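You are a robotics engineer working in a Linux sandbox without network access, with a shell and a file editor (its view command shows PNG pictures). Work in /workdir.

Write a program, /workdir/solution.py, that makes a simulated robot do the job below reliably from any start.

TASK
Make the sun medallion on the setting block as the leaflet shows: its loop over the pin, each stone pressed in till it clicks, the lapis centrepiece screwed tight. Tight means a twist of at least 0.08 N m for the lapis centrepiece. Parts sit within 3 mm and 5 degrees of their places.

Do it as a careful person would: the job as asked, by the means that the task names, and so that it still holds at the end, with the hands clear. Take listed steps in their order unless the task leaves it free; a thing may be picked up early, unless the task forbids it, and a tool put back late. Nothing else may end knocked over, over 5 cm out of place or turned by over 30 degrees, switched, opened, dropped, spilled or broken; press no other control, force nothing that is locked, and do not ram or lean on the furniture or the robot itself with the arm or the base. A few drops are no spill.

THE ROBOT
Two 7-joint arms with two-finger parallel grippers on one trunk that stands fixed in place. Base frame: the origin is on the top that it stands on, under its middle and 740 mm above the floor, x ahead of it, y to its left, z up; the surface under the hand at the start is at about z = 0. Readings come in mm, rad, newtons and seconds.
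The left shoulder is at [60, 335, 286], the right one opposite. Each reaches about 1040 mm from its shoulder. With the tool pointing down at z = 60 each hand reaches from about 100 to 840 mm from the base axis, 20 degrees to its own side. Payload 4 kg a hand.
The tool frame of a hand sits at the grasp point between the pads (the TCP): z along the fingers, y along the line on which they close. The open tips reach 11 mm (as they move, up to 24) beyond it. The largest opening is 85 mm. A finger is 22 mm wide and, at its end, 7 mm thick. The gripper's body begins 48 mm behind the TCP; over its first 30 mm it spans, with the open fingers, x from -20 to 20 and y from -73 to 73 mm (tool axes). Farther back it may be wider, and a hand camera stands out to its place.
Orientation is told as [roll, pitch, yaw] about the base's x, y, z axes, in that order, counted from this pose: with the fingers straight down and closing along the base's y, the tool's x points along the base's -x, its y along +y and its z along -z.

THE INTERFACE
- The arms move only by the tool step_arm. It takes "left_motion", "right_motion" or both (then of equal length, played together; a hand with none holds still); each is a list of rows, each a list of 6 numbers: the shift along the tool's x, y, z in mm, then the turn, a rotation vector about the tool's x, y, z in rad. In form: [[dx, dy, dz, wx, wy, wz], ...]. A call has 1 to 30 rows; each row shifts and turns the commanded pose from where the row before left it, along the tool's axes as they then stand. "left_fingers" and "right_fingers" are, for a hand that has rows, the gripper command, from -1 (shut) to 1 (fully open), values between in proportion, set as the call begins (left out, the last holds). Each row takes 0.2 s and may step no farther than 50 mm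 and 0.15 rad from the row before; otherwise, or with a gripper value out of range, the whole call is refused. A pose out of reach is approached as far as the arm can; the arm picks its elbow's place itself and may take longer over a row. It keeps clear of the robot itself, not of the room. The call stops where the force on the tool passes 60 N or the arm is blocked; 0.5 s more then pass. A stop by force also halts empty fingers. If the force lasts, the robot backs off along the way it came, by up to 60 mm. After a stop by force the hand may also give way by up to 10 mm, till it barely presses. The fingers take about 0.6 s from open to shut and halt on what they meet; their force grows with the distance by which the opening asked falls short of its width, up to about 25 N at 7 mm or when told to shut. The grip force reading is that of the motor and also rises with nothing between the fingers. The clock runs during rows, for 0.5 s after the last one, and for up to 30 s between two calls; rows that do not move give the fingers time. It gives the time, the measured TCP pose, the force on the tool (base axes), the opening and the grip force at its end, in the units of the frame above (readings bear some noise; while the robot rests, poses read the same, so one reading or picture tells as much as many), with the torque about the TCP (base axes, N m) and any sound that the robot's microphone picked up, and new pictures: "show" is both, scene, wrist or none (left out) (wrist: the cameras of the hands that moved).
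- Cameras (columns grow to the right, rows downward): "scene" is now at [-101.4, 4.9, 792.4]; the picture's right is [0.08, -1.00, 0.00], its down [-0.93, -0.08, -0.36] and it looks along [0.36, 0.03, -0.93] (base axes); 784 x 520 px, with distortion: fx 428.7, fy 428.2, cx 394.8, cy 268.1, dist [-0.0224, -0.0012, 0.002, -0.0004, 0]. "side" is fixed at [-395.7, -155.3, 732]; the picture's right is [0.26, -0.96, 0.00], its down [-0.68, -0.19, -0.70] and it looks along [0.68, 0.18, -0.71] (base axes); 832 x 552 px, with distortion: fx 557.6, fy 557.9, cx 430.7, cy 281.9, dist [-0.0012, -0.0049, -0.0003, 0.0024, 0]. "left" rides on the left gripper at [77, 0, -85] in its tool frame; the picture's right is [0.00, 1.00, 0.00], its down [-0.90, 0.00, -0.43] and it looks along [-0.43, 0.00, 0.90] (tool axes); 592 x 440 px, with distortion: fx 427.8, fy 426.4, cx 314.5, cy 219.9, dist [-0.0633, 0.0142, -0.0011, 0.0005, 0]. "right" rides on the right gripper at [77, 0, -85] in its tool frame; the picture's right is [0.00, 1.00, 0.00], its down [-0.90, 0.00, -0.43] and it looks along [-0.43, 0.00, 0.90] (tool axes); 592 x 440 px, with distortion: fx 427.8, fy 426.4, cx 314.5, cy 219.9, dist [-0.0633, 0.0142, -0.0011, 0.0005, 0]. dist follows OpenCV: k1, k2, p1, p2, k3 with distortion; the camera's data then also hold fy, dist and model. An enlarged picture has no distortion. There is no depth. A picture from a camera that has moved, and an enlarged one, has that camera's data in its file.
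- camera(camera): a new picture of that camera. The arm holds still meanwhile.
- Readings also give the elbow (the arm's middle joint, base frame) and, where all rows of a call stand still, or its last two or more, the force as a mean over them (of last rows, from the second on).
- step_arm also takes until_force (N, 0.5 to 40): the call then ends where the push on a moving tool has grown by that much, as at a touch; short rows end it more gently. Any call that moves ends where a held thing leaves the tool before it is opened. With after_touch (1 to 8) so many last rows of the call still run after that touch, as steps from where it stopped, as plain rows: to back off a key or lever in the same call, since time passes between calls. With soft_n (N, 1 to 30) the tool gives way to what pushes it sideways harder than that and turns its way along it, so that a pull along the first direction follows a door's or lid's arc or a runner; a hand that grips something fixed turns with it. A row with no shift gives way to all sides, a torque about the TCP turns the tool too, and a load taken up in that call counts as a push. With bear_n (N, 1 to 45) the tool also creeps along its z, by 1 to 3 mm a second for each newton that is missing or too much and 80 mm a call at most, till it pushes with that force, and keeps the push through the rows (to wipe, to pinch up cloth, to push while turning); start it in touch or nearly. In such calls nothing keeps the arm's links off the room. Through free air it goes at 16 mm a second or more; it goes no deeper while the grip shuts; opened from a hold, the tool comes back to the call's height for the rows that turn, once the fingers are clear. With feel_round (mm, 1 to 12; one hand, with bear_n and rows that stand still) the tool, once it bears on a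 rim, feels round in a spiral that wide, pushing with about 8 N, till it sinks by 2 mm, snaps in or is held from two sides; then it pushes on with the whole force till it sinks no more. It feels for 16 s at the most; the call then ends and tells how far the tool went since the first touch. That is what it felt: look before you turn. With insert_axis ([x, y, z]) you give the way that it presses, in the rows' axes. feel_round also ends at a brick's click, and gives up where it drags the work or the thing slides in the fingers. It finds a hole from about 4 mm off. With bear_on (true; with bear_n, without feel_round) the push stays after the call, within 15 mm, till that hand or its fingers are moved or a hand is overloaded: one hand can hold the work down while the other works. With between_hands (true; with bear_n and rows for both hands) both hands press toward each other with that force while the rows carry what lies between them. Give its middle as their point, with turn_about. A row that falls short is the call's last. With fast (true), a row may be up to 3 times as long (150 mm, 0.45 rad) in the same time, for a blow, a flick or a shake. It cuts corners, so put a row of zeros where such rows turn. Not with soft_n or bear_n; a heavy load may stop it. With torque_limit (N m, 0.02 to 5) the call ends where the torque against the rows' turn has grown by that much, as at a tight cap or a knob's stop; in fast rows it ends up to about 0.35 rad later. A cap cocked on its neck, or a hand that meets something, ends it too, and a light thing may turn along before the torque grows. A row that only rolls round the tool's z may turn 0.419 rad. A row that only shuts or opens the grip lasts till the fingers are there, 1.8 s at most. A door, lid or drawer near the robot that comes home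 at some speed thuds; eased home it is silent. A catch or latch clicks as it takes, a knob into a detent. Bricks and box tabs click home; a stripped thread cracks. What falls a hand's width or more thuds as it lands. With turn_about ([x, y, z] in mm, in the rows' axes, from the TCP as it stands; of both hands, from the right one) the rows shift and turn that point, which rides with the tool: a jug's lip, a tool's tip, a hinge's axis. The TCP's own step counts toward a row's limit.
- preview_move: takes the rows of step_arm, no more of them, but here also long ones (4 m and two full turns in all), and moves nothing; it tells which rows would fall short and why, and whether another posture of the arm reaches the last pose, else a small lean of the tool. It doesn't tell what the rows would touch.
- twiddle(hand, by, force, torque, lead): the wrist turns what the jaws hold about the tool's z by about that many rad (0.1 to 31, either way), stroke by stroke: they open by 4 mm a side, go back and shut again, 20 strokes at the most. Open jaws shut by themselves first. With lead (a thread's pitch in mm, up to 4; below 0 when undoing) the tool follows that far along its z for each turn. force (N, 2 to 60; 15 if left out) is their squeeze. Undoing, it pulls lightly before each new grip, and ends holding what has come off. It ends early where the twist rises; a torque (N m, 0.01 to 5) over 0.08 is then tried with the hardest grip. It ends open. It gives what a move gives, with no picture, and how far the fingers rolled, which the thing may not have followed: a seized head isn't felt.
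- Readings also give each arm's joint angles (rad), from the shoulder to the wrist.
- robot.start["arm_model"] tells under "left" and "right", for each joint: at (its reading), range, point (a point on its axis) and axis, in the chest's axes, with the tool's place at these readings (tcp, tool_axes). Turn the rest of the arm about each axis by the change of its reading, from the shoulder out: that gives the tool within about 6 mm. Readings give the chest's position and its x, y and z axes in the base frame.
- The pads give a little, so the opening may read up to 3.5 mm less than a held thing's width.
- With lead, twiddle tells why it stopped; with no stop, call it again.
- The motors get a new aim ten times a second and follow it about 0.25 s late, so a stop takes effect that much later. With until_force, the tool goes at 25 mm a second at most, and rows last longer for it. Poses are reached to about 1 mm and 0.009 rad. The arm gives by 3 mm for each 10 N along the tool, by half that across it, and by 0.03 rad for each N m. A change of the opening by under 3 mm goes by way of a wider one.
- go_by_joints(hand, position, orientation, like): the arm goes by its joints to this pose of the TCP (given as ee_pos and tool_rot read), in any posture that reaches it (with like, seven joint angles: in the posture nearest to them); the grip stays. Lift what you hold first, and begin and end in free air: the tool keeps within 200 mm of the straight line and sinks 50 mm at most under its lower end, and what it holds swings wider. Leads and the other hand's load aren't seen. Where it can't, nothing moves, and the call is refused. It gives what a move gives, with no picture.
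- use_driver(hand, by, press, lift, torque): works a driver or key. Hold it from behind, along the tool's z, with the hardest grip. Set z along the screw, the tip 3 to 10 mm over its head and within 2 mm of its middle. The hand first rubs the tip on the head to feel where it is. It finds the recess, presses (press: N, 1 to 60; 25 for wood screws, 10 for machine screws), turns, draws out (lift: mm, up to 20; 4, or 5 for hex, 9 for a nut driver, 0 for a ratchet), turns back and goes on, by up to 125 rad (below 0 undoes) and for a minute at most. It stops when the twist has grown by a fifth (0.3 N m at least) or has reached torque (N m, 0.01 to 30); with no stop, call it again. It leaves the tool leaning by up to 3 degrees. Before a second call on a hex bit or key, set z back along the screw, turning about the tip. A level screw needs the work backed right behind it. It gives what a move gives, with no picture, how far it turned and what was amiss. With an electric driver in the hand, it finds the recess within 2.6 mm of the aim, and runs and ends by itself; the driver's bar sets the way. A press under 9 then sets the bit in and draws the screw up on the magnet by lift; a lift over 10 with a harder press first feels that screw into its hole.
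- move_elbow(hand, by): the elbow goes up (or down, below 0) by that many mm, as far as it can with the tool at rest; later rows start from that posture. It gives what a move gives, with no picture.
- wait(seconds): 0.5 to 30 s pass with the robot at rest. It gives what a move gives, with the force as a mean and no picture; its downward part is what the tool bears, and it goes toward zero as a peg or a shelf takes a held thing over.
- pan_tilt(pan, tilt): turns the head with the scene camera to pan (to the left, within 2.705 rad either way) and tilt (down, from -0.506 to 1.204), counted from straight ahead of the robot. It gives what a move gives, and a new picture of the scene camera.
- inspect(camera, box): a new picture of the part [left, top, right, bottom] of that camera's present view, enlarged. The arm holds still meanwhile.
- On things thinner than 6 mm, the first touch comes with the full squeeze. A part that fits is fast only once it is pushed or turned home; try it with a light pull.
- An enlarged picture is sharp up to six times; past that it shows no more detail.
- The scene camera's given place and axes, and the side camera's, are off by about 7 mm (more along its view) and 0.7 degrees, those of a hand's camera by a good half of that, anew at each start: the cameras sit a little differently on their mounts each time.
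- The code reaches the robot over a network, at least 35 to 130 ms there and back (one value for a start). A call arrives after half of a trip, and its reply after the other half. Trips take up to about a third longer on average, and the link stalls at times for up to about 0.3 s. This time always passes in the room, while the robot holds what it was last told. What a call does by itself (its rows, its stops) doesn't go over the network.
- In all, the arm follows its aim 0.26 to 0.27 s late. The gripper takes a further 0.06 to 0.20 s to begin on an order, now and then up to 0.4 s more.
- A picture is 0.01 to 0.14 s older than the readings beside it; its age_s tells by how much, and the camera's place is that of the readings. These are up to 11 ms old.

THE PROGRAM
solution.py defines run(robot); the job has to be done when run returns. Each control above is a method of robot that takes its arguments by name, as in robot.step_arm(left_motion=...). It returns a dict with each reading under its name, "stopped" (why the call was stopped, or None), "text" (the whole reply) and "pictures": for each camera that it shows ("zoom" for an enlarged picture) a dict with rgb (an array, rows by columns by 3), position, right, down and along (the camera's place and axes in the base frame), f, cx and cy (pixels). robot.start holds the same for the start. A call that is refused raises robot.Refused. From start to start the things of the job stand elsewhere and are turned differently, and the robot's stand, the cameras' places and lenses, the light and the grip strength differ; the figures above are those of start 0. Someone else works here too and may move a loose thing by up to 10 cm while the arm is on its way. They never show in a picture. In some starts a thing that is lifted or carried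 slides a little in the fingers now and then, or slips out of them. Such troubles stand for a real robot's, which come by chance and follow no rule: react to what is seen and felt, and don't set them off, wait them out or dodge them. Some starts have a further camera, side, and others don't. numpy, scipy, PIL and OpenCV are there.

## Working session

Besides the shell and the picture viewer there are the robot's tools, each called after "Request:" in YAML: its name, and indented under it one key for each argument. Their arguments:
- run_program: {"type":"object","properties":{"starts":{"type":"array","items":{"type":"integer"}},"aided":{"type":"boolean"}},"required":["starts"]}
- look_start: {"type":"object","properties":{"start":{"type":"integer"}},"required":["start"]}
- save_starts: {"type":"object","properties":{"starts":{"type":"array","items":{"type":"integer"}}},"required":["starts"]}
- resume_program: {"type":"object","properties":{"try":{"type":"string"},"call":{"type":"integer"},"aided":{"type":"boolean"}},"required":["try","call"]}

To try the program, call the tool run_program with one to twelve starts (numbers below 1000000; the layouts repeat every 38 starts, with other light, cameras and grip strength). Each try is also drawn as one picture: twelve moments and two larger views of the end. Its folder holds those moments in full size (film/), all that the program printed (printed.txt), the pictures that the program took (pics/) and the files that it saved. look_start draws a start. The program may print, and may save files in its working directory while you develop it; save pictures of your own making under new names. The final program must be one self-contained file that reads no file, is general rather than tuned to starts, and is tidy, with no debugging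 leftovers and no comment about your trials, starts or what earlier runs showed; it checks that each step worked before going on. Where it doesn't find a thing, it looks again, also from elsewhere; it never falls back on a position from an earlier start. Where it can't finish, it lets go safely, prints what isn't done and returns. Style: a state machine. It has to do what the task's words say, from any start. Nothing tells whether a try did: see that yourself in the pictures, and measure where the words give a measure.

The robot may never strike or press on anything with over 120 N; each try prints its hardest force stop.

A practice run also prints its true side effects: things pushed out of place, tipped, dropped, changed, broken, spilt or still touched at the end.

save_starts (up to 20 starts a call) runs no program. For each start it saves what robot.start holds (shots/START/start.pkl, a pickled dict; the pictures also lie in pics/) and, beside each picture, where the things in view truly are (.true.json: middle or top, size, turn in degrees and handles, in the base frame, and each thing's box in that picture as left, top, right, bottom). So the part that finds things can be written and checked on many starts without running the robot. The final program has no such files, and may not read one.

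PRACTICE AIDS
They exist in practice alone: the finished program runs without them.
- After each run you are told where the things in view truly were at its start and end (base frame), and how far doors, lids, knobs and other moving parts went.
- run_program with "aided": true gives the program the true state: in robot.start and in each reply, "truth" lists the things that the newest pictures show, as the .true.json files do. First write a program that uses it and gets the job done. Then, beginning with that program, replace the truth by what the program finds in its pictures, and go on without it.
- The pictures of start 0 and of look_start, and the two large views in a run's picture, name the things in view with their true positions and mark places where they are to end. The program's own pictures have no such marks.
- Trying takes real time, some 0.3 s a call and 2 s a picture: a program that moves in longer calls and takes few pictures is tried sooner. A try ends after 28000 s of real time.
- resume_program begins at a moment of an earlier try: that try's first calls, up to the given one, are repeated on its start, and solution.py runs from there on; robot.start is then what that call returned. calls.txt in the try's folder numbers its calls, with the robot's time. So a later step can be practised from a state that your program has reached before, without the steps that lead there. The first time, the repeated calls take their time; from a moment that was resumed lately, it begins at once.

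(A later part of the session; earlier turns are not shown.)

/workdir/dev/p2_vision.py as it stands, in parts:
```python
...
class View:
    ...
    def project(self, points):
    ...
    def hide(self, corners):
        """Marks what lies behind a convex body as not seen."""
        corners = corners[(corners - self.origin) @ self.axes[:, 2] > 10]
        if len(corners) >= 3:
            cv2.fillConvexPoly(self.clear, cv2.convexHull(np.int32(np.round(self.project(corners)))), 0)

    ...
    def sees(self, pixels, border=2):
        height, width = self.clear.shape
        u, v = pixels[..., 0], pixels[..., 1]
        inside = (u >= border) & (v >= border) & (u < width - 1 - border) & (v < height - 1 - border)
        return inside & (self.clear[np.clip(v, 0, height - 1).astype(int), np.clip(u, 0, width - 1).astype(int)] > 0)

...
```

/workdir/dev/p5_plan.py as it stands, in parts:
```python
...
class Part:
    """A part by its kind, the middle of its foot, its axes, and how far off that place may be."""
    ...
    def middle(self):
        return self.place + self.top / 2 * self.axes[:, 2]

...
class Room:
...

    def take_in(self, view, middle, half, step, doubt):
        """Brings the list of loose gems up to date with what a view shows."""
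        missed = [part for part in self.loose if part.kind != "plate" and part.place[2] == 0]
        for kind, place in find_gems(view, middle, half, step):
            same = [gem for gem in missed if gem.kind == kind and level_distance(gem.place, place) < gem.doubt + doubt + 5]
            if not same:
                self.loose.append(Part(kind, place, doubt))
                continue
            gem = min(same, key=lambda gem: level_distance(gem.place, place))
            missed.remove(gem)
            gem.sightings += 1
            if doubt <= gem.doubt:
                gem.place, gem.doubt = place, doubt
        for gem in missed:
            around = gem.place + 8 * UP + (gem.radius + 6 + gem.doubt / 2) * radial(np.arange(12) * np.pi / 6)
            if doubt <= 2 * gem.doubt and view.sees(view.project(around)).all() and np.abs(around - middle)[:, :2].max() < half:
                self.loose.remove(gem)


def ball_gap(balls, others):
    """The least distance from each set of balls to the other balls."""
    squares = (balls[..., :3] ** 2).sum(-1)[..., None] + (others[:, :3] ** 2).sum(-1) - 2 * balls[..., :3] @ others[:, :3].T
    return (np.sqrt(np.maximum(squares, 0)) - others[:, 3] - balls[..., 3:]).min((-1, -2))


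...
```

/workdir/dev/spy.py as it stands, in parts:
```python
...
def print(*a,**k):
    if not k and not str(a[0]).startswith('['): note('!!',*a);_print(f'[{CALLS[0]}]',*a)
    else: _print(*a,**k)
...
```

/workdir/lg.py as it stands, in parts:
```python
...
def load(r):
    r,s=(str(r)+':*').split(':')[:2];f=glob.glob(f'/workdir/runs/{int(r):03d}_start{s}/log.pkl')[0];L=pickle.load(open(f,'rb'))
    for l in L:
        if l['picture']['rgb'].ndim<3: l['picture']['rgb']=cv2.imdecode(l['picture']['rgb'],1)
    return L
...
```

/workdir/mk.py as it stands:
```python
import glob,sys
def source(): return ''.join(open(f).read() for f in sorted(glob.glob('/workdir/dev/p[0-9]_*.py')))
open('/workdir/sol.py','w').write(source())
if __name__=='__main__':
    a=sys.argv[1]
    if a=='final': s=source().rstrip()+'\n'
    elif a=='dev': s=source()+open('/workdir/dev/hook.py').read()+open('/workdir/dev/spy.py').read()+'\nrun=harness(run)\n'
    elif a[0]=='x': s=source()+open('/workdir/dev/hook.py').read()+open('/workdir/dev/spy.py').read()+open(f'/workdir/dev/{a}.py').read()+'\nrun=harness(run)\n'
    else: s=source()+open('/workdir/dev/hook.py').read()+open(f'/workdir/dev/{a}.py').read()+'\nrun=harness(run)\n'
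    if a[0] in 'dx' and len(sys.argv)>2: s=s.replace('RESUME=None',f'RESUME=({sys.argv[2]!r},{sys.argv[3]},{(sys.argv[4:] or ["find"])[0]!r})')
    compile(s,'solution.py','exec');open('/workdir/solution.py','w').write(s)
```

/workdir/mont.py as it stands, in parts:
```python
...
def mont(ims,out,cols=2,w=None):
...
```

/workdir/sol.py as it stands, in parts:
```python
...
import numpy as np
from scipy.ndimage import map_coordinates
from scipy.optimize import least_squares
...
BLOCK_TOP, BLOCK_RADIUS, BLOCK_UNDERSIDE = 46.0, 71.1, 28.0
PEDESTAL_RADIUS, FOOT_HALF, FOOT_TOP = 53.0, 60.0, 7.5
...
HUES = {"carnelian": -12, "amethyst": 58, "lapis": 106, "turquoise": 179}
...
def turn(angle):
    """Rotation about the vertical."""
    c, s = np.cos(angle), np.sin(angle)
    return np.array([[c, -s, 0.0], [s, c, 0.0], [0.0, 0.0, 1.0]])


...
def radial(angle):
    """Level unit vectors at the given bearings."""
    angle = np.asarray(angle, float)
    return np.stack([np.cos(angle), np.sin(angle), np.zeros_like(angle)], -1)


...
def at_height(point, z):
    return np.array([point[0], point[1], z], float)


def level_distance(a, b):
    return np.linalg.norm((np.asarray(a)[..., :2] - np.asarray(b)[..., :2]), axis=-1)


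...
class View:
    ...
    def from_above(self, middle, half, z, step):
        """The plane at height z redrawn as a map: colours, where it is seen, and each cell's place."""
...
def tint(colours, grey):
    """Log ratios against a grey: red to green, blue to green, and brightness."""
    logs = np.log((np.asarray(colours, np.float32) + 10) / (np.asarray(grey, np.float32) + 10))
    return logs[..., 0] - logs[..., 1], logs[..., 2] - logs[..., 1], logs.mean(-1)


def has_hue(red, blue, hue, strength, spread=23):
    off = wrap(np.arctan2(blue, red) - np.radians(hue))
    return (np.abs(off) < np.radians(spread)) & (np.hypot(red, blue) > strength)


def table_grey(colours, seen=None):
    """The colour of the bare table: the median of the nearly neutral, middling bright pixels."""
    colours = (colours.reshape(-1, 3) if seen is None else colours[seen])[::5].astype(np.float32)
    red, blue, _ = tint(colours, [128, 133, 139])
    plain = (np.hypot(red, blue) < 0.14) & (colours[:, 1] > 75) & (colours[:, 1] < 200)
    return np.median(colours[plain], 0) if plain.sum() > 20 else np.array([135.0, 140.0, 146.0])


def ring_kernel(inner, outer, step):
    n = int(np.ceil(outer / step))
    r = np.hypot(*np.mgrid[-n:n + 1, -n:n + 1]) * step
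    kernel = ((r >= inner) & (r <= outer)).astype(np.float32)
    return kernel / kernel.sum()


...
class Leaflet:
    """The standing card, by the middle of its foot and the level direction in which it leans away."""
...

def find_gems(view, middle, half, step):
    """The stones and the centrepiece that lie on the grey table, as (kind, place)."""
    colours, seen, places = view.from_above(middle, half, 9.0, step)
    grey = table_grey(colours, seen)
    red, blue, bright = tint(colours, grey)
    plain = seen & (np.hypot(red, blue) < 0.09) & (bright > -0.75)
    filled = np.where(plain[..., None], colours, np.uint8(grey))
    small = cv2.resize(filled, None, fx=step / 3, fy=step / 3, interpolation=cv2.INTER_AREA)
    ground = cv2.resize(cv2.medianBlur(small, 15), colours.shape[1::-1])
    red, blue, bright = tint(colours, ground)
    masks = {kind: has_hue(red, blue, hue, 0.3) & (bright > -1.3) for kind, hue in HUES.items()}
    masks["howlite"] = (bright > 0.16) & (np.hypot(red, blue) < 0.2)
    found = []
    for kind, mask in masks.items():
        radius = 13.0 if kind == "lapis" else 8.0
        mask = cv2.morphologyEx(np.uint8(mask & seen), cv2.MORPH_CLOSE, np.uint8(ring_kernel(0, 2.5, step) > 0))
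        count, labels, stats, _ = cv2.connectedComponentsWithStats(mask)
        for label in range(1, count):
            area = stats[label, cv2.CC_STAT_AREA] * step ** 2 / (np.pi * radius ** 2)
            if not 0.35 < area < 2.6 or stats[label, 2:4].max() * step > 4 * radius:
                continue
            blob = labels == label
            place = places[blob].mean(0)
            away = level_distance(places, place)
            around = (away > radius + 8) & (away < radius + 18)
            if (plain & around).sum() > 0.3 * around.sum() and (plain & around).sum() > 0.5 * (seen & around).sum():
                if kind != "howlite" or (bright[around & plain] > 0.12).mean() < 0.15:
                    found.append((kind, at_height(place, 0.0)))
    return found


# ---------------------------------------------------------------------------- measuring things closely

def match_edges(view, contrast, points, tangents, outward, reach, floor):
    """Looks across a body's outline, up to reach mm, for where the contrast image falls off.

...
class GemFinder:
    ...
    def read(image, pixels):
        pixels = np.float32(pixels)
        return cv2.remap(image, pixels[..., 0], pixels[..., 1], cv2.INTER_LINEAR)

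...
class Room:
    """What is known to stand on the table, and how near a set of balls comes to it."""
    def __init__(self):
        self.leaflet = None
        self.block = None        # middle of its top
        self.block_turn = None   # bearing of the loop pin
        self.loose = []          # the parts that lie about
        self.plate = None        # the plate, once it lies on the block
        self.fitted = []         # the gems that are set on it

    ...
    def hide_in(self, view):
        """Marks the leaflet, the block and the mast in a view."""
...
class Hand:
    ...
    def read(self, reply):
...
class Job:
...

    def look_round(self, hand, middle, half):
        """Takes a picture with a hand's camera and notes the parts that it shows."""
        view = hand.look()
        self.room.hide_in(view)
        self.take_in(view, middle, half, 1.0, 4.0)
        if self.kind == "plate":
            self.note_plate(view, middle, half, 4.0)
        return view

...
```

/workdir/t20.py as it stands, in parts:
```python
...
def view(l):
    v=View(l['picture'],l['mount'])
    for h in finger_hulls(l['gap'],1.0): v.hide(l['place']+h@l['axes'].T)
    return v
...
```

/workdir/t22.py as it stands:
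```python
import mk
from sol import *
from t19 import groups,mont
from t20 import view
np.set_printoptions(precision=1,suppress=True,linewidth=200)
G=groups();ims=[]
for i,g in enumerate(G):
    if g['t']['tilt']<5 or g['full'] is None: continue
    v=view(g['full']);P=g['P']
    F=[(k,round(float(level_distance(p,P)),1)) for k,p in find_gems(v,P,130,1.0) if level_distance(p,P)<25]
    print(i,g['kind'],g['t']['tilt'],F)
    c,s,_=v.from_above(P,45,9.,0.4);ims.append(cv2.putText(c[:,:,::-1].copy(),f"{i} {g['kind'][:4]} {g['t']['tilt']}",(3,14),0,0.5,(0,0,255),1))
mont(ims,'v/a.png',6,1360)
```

```bash
cd /workdir && python3 - <<'EOF'
p=open('dev/p2_vision.py').read()
a=p.index('def find_gems(')
p=p[:a]+'''def find_gems(view, middle, half, step):
    """The gems that lie on the grey table, as (kind, place); the kind is None where only an outline shows."""
    colours, seen, places = view.from_above(middle, half, 9.0, step)
    grey = table_grey(colours, seen)
    red, blue, bright = tint(colours, grey)
    plain = seen & (np.hypot(red, blue) < 0.09) & (bright > -0.75)
    filled = np.where(plain[..., None], colours, np.uint8(grey))
    small = cv2.resize(filled, None, fx=step / 3, fy=step / 3, interpolation=cv2.INTER_AREA)
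    ground = cv2.resize(cv2.medianBlur(small, 15), colours.shape[1::-1])
    red, blue, bright = tint(colours, ground)
    slope = np.hypot(*np.gradient(np.log(np.float32(colours) + 25), step, axis=(0, 1))).max(2)
    edged = cv2.morphologyEx(np.uint8((slope > 0.045) & seen), cv2.MORPH_CLOSE, np.uint8(ring_kernel(0, 5, step) > 0))
    masks = {kind: has_hue(red, blue, hue, 0.3) & (bright > -1.3) for kind, hue in HUES.items()}
    masks["howlite"] = (bright > 0.16) & (np.hypot(red, blue) < 0.2)
    masks[None] = cv2.morphologyEx(np.uint8(binary_fill_holes(edged)), cv2.MORPH_OPEN, np.uint8(ring_kernel(0, 4, step) > 0)) > 0
    found = []
    for kind, mask in masks.items():
        radius = 13.0 if kind in ("lapis", None) else 8.0
        mask = cv2.morphologyEx(np.uint8(mask & seen), cv2.MORPH_CLOSE, np.uint8(ring_kernel(0, 2.5, step) > 0))
        count, labels, stats, _ = cv2.connectedComponentsWithStats(mask)
        for label in range(1, count):
            area = stats[label, cv2.CC_STAT_AREA] * step ** 2 / (np.pi * radius ** 2)
            if not 0.35 < area < 2.6 or stats[label, 2:4].max() * step > 4 * radius:
                continue
            place = places[labels == label].mean(0)
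            away = level_distance(places, place)
            around = (away > radius + 8) & (away < radius + 18)
            bare = plain & around & ((bright < 0.12) | (kind != "howlite"))
            if (bare.sum() > 0.3 * around.sum() and bare.sum() > 0.5 * (seen & around).sum()
                    and bare.sum() > 0.85 * (plain & around).sum()
                    and all(level_distance(place, other) > 13 for _, other in found)):
                found.append((kind, at_height(place, 0.0)))
    return found

'''
open('dev/p2_vision.py','w').write(p)
p=open('dev/p1_head.py').read()
p=p.replace("from scipy.ndimage import map_coordinates","from scipy.ndimage import binary_fill_holes, map_coordinates")
open('dev/p1_head.py','w').write(p)
EOF
python3 t22.py
cat > t28.py <<'EOF'
import mk,lg,pickle,glob,sys,json
from sol import *
from t20 import view
from mont import mont
np.set_printoptions(precision=1,suppress=True,linewidth=200)
# false and missed detections in the full wrist views of the aided run, with the block and leaflet hidden
ims=[];n=0;miss=0
for s in (5,6,7,8):
    L=lg.load(f'19:{s}')
    class U(pickle.Unpickler):
        def persistent_load(s,i): return None
    f=sorted(glob.glob(f'runs/019_start{s}/job*.pkl'))[0];J=U(open(f,'rb')).load()['room'];room=Room();room.block=J['block'];room.block_turn=J['block_turn'];room.leaflet=Leaflet(J['leaflet']['foot'],J['leaflet']['facing'])
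    for i,l in enumerate(L):
        if l['tag'] not in('look_round','full'): continue
        v=view(l);room.hide_in(v);mid=l['place']+l['axes']@[0,0,0];mid=at_height(mid,0);F=find_gems(v,mid,170,1.0);n+=1
        T=[t for t in l['truth'] if 'stone' in t['name'] or 'lapis' in t['name']]
        for k,p in F:
            t=min(T,key=lambda t:level_distance(t['centre'],p)) if T else None;d=level_distance(t['centre'],p) if T else 99
            if d>12 or (k is None) or not t['name'].startswith(k):
                print(s,i,k,p[:2],f'{d:.0f}',t and t['name'][:5],t and t['tilt'])
                c,se,_=v.from_above(p,40,9.,0.5);c[~se]//=2;ims.append(cv2.putText(c[:,:,::-1].copy(),f"{s}.{i} {str(k)[:4]}",(3,14),0,0.5,(0,0,255),1))
print(n);mont(ims[:40],'v/a.png',10,1600)
EOF
python3 t28.py | tail -45
```

```text
1 howlite 90 [('howlite', 2.6)]
2 lapis 134 [('howlite', 11.4)]
4 amethyst 90 [('amethyst', 2.5)]
5 turquoise 90 [('turquoise', 1.3)]
10 carnelian 180 [('howlite', 2.1)]
15 howlite 90 [('howlite', 1.8)]
17 carnelian 180 [('howlite', 3.1)]
22 carnelian 180 [('howlite', 3.0)]
23 amethyst 90 [('amethyst', 3.3)]
24 turquoise 130 [(None, 2.8)]
6 27 howlite [183.1  72.8] 80 carne 0
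6 29 None [170.4 145. ] 10 lapis 0
6 35 None [218.3  92.9] 61 lapis 0
6 37 howlite [171.6 -35.6] 2 carne 180
6 38 howlite [337.4 -67.6] 46 howli 0
6 38 howlite [172.  -35.2] 2 carne 180
6 46 howlite [170.8 -34.8] 1 carne 180
6 46 howlite [130.5  68.4] 88 lapis 0
6 55 howlite [ 24.9 151.6] 128 carne 0
6 57 howlite [  4.3 260.9] 147 carne 0
7 10 None [399.5  31.4] 84 howli 0
7 10 None [197.9  90.8] 17 lapis 0
7 14 None [360.4 -63.6] 19 ameth 0
7 28 howlite [293.1 143. ] 66 howli 90
7 28 None [57.9 17.1] 144 lapis 0
7 30 howlite [326.7 184. ] 94 howli 90
7 30 None [180.7 183.2] 11 lapis 0
7 33 howlite [ 455.5 -136.1] 2 carne 180
7 33 None [ 480.7 -100.6] 42 carne 180
7 34 howlite [ 455.5 -136.9] 3 carne 180
7 39 howlite [ 456.3 -136.9] 3 carne 180
7 41 howlite [ 457.3 -134.6] 2 carne 180
7 41 None [332.   82.1] 8 howli 90
7 42 howlite [274.  62.] 36 howli 0
7 48 None [372.8 -83. ] 38 ameth 0
7 52 howlite [ 456.1 -137.1] 3 carne 180
7 54 None [387.  -94.1] 43 turqu 0
7 55 None [428.6  32.6] 109 ameth 0
7 55 None [186.2 182. ] 14 lapis 0
8 10 howlite [ 79.  168.1] 96 carne 0
8 12 None [60.  -8.1] 89 howli 0
8 14 None [270.9  94.7] 46 ameth 0
8 19 howlite [245.2 -43.5] 26 turqu 0
8 19 howlite [280.7  -7.9] 30 turqu 0
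8 19 howlite [ 1.3 72.9] 145 carne 0
8 19 howlite [ 54.9 128.9] 95 carne 0
8 21 howlite [ 94.7 126. ] 2 carne 180
8 22 howlite [ 95.7 125.7] 3 carne 180
8 29 howlite [ 93.3 129.9] 2 carne 180
8 30 howlite [ 93.9 130. ] 2 carne 180
8 30 howlite [ 73.8 160.5] 38 carne 180
8 37 None [175.6 -10.2] 3 turqu 130
8 38 None [174.7  -8.4] 3 turqu 130
8 38 None [296.9  95.1] 74 turqu 0
90
```

View /workdir/v/a.png

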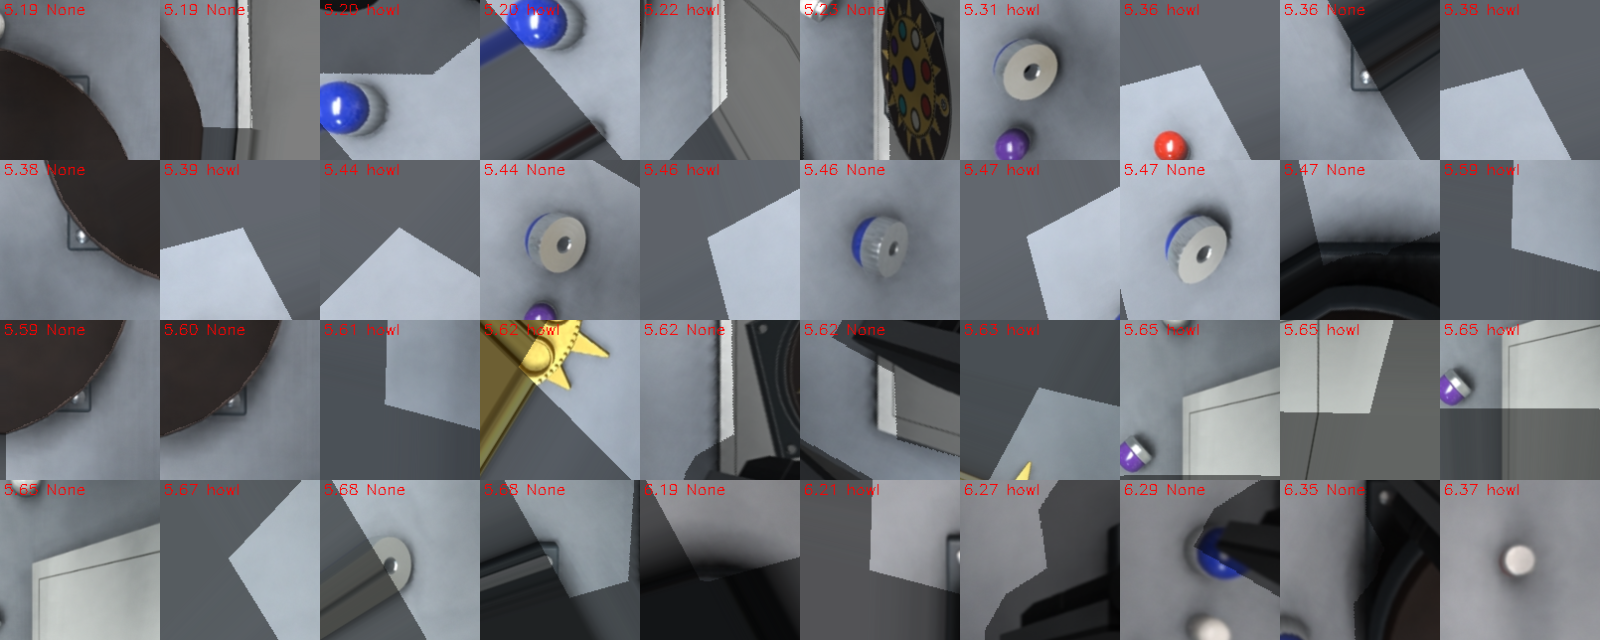

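```bash
cd /workdir && python3 - <<'EOF'
p=open('dev/p2_vision.py').read()
p=p.replace('''        corners = corners[(corners - self.origin) @ self.axes[:, 2] > 10]
        if len(corners) >= 3:
''','''        if np.abs(self.project(corners) - self.centre).max() > self.focal[0]:
            corners = np.linspace(corners[:, None], corners, 12).reshape(-1, 3)
        corners = corners[(corners - self.origin) @ self.axes[:, 2] > 10]
        if len(corners) >= 3:
''')
p=p.replace('''    edged = cv2.morphologyEx(np.uint8((slope > 0.045) & seen), cv2.MORPH_CLOSE, np.uint8(ring_kernel(0, 5, step) > 0))
''','''    sharp = (slope > 0.045) & seen
    edged = cv2.morphologyEx(np.uint8(sharp), cv2.MORPH_CLOSE, np.uint8(ring_kernel(0, 5, step) > 0))
''')
p=p.replace('''                    and bare.sum() > 0.85 * (plain & around).sum()
''','''                    and bare.sum() > 0.85 * (plain & around).sum() and sharp[away < radius + 3].mean() > 0.08
''')
open('dev/p2_vision.py','w').write(p)
p=open('dev/p5_plan.py').read()
a=p.index('    def take_in(self');b=p.index('def ball_gap(')
p=p[:a]+'''    def take_in(self, view, middle, half, step, doubt):
        """Brings the list of loose gems up to date with what a view shows."""
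        missed = [part for part in self.loose if part.kind != "plate" and part.middle[2] < BLOCK_TOP]
        for kind, place in find_gems(view, middle, half, step):
            if self.block_turn is not None and np.abs((place - self.block) @ turn(self.block_turn))[:2].max() < FOOT_HALF + 2:
                continue
            same = [gem for gem in missed if (gem.kind == kind or gem.tipped or kind is None)
                    and level_distance(gem.middle, place) < gem.doubt + doubt + gem.radius - 3]
            if same:
                gem = min(same, key=lambda gem: level_distance(gem.middle, place))
                missed.remove(gem)
                gem.sightings += 1
                if doubt <= gem.doubt and kind == gem.kind or level_distance(gem.middle, place) > gem.radius + doubt:
                    gem.place, gem.doubt = gem.place + place - at_height(gem.middle, 0.0), doubt
            elif kind is not None or doubt < 5:
                missed = [gem for gem in missed if gem.kind or level_distance(gem.middle, place) > 15 or self.loose.remove(gem)]
                self.loose.append(Part(kind, place, doubt))
        for gem in missed:
            around = gem.middle + (gem.radius + 6 + gem.doubt / 2) * radial(np.arange(12) * np.pi / 6)
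            if doubt <= 2 * gem.doubt and view.sees(view.project(around)).all() and np.abs(around - middle)[:, :2].max() < half:
                self.loose.remove(gem)


'''+p[b:]
open('dev/p5_plan.py','w').write(p)
EOF
python3 t28.py | awk '$NF<5 || NF<3 || $(NF-2)>12' | tail -30; cat t7.py 2>/dev/null | head -5; grep -l find_gems t*.py
```

```text
5 19 None [441.9 -44.6] 54 howli 0
5 36 None [327.   71.2] 81 carne 0
5 38 None [329.2  71.4] 69 carne 0
5 47 None [380.8 -55.8] 82 lapis 134
5 59 None [441.2  70.1] 181 carne 0
5 60 None [443.2  69.2] 183 carne 0
5 62 howlite [270.4 258.4] 188 carne 0
5 62 None [486.6 139.4] 237 carne 0
5 62 None [488.3 208. ] 266 carne 0
5 68 None [446.5 -41.1] 115 ameth 180
6 19 None [299.7  45.4] 81 ameth 0
6 29 None [170.4 145. ] 10 lapis 0
6 35 None [218.2  92.8] 62 lapis 0
7 10 None [399.7  31.5] 84 howli 0
7 10 None [197.9  91. ] 17 lapis 0
7 14 None [360.4 -63.6] 19 ameth 0
7 28 None [57.9 17.1] 144 lapis 0
7 30 None [180.7 183.2] 11 lapis 0
7 33 None [ 481.3 -100.5] 43 carne 180
7 34 howlite [ 548.3 -132.1] 93 carne 180
7 48 None [372.8 -83. ] 38 ameth 0
7 54 None [387.  -94.1] 43 turqu 0
7 55 None [428.6  32.6] 109 ameth 0
7 55 None [186.2 182. ] 14 lapis 0
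8 12 None [60.  -8.1] 89 howli 0
8 14 None [270.9  94.7] 46 ameth 0
8 38 None [296.9  95. ] 74 turqu 0
90
from t5 import *
def edges2(c,uv,n,w=3.5):
    im=c['rgb'].astype(float)
    t=np.arange(-w,w+.01,.25);q=uv[:,None]+n[:,None]*t[None,:,None]
    pr=np.stack([map_coordinates(im[...,k],[q[...,1],q[...,0]],order=1,mode='nearest') for k in range(3)],-1)
t10.py
t11.py
t17.py
t22.py
t28.py
```

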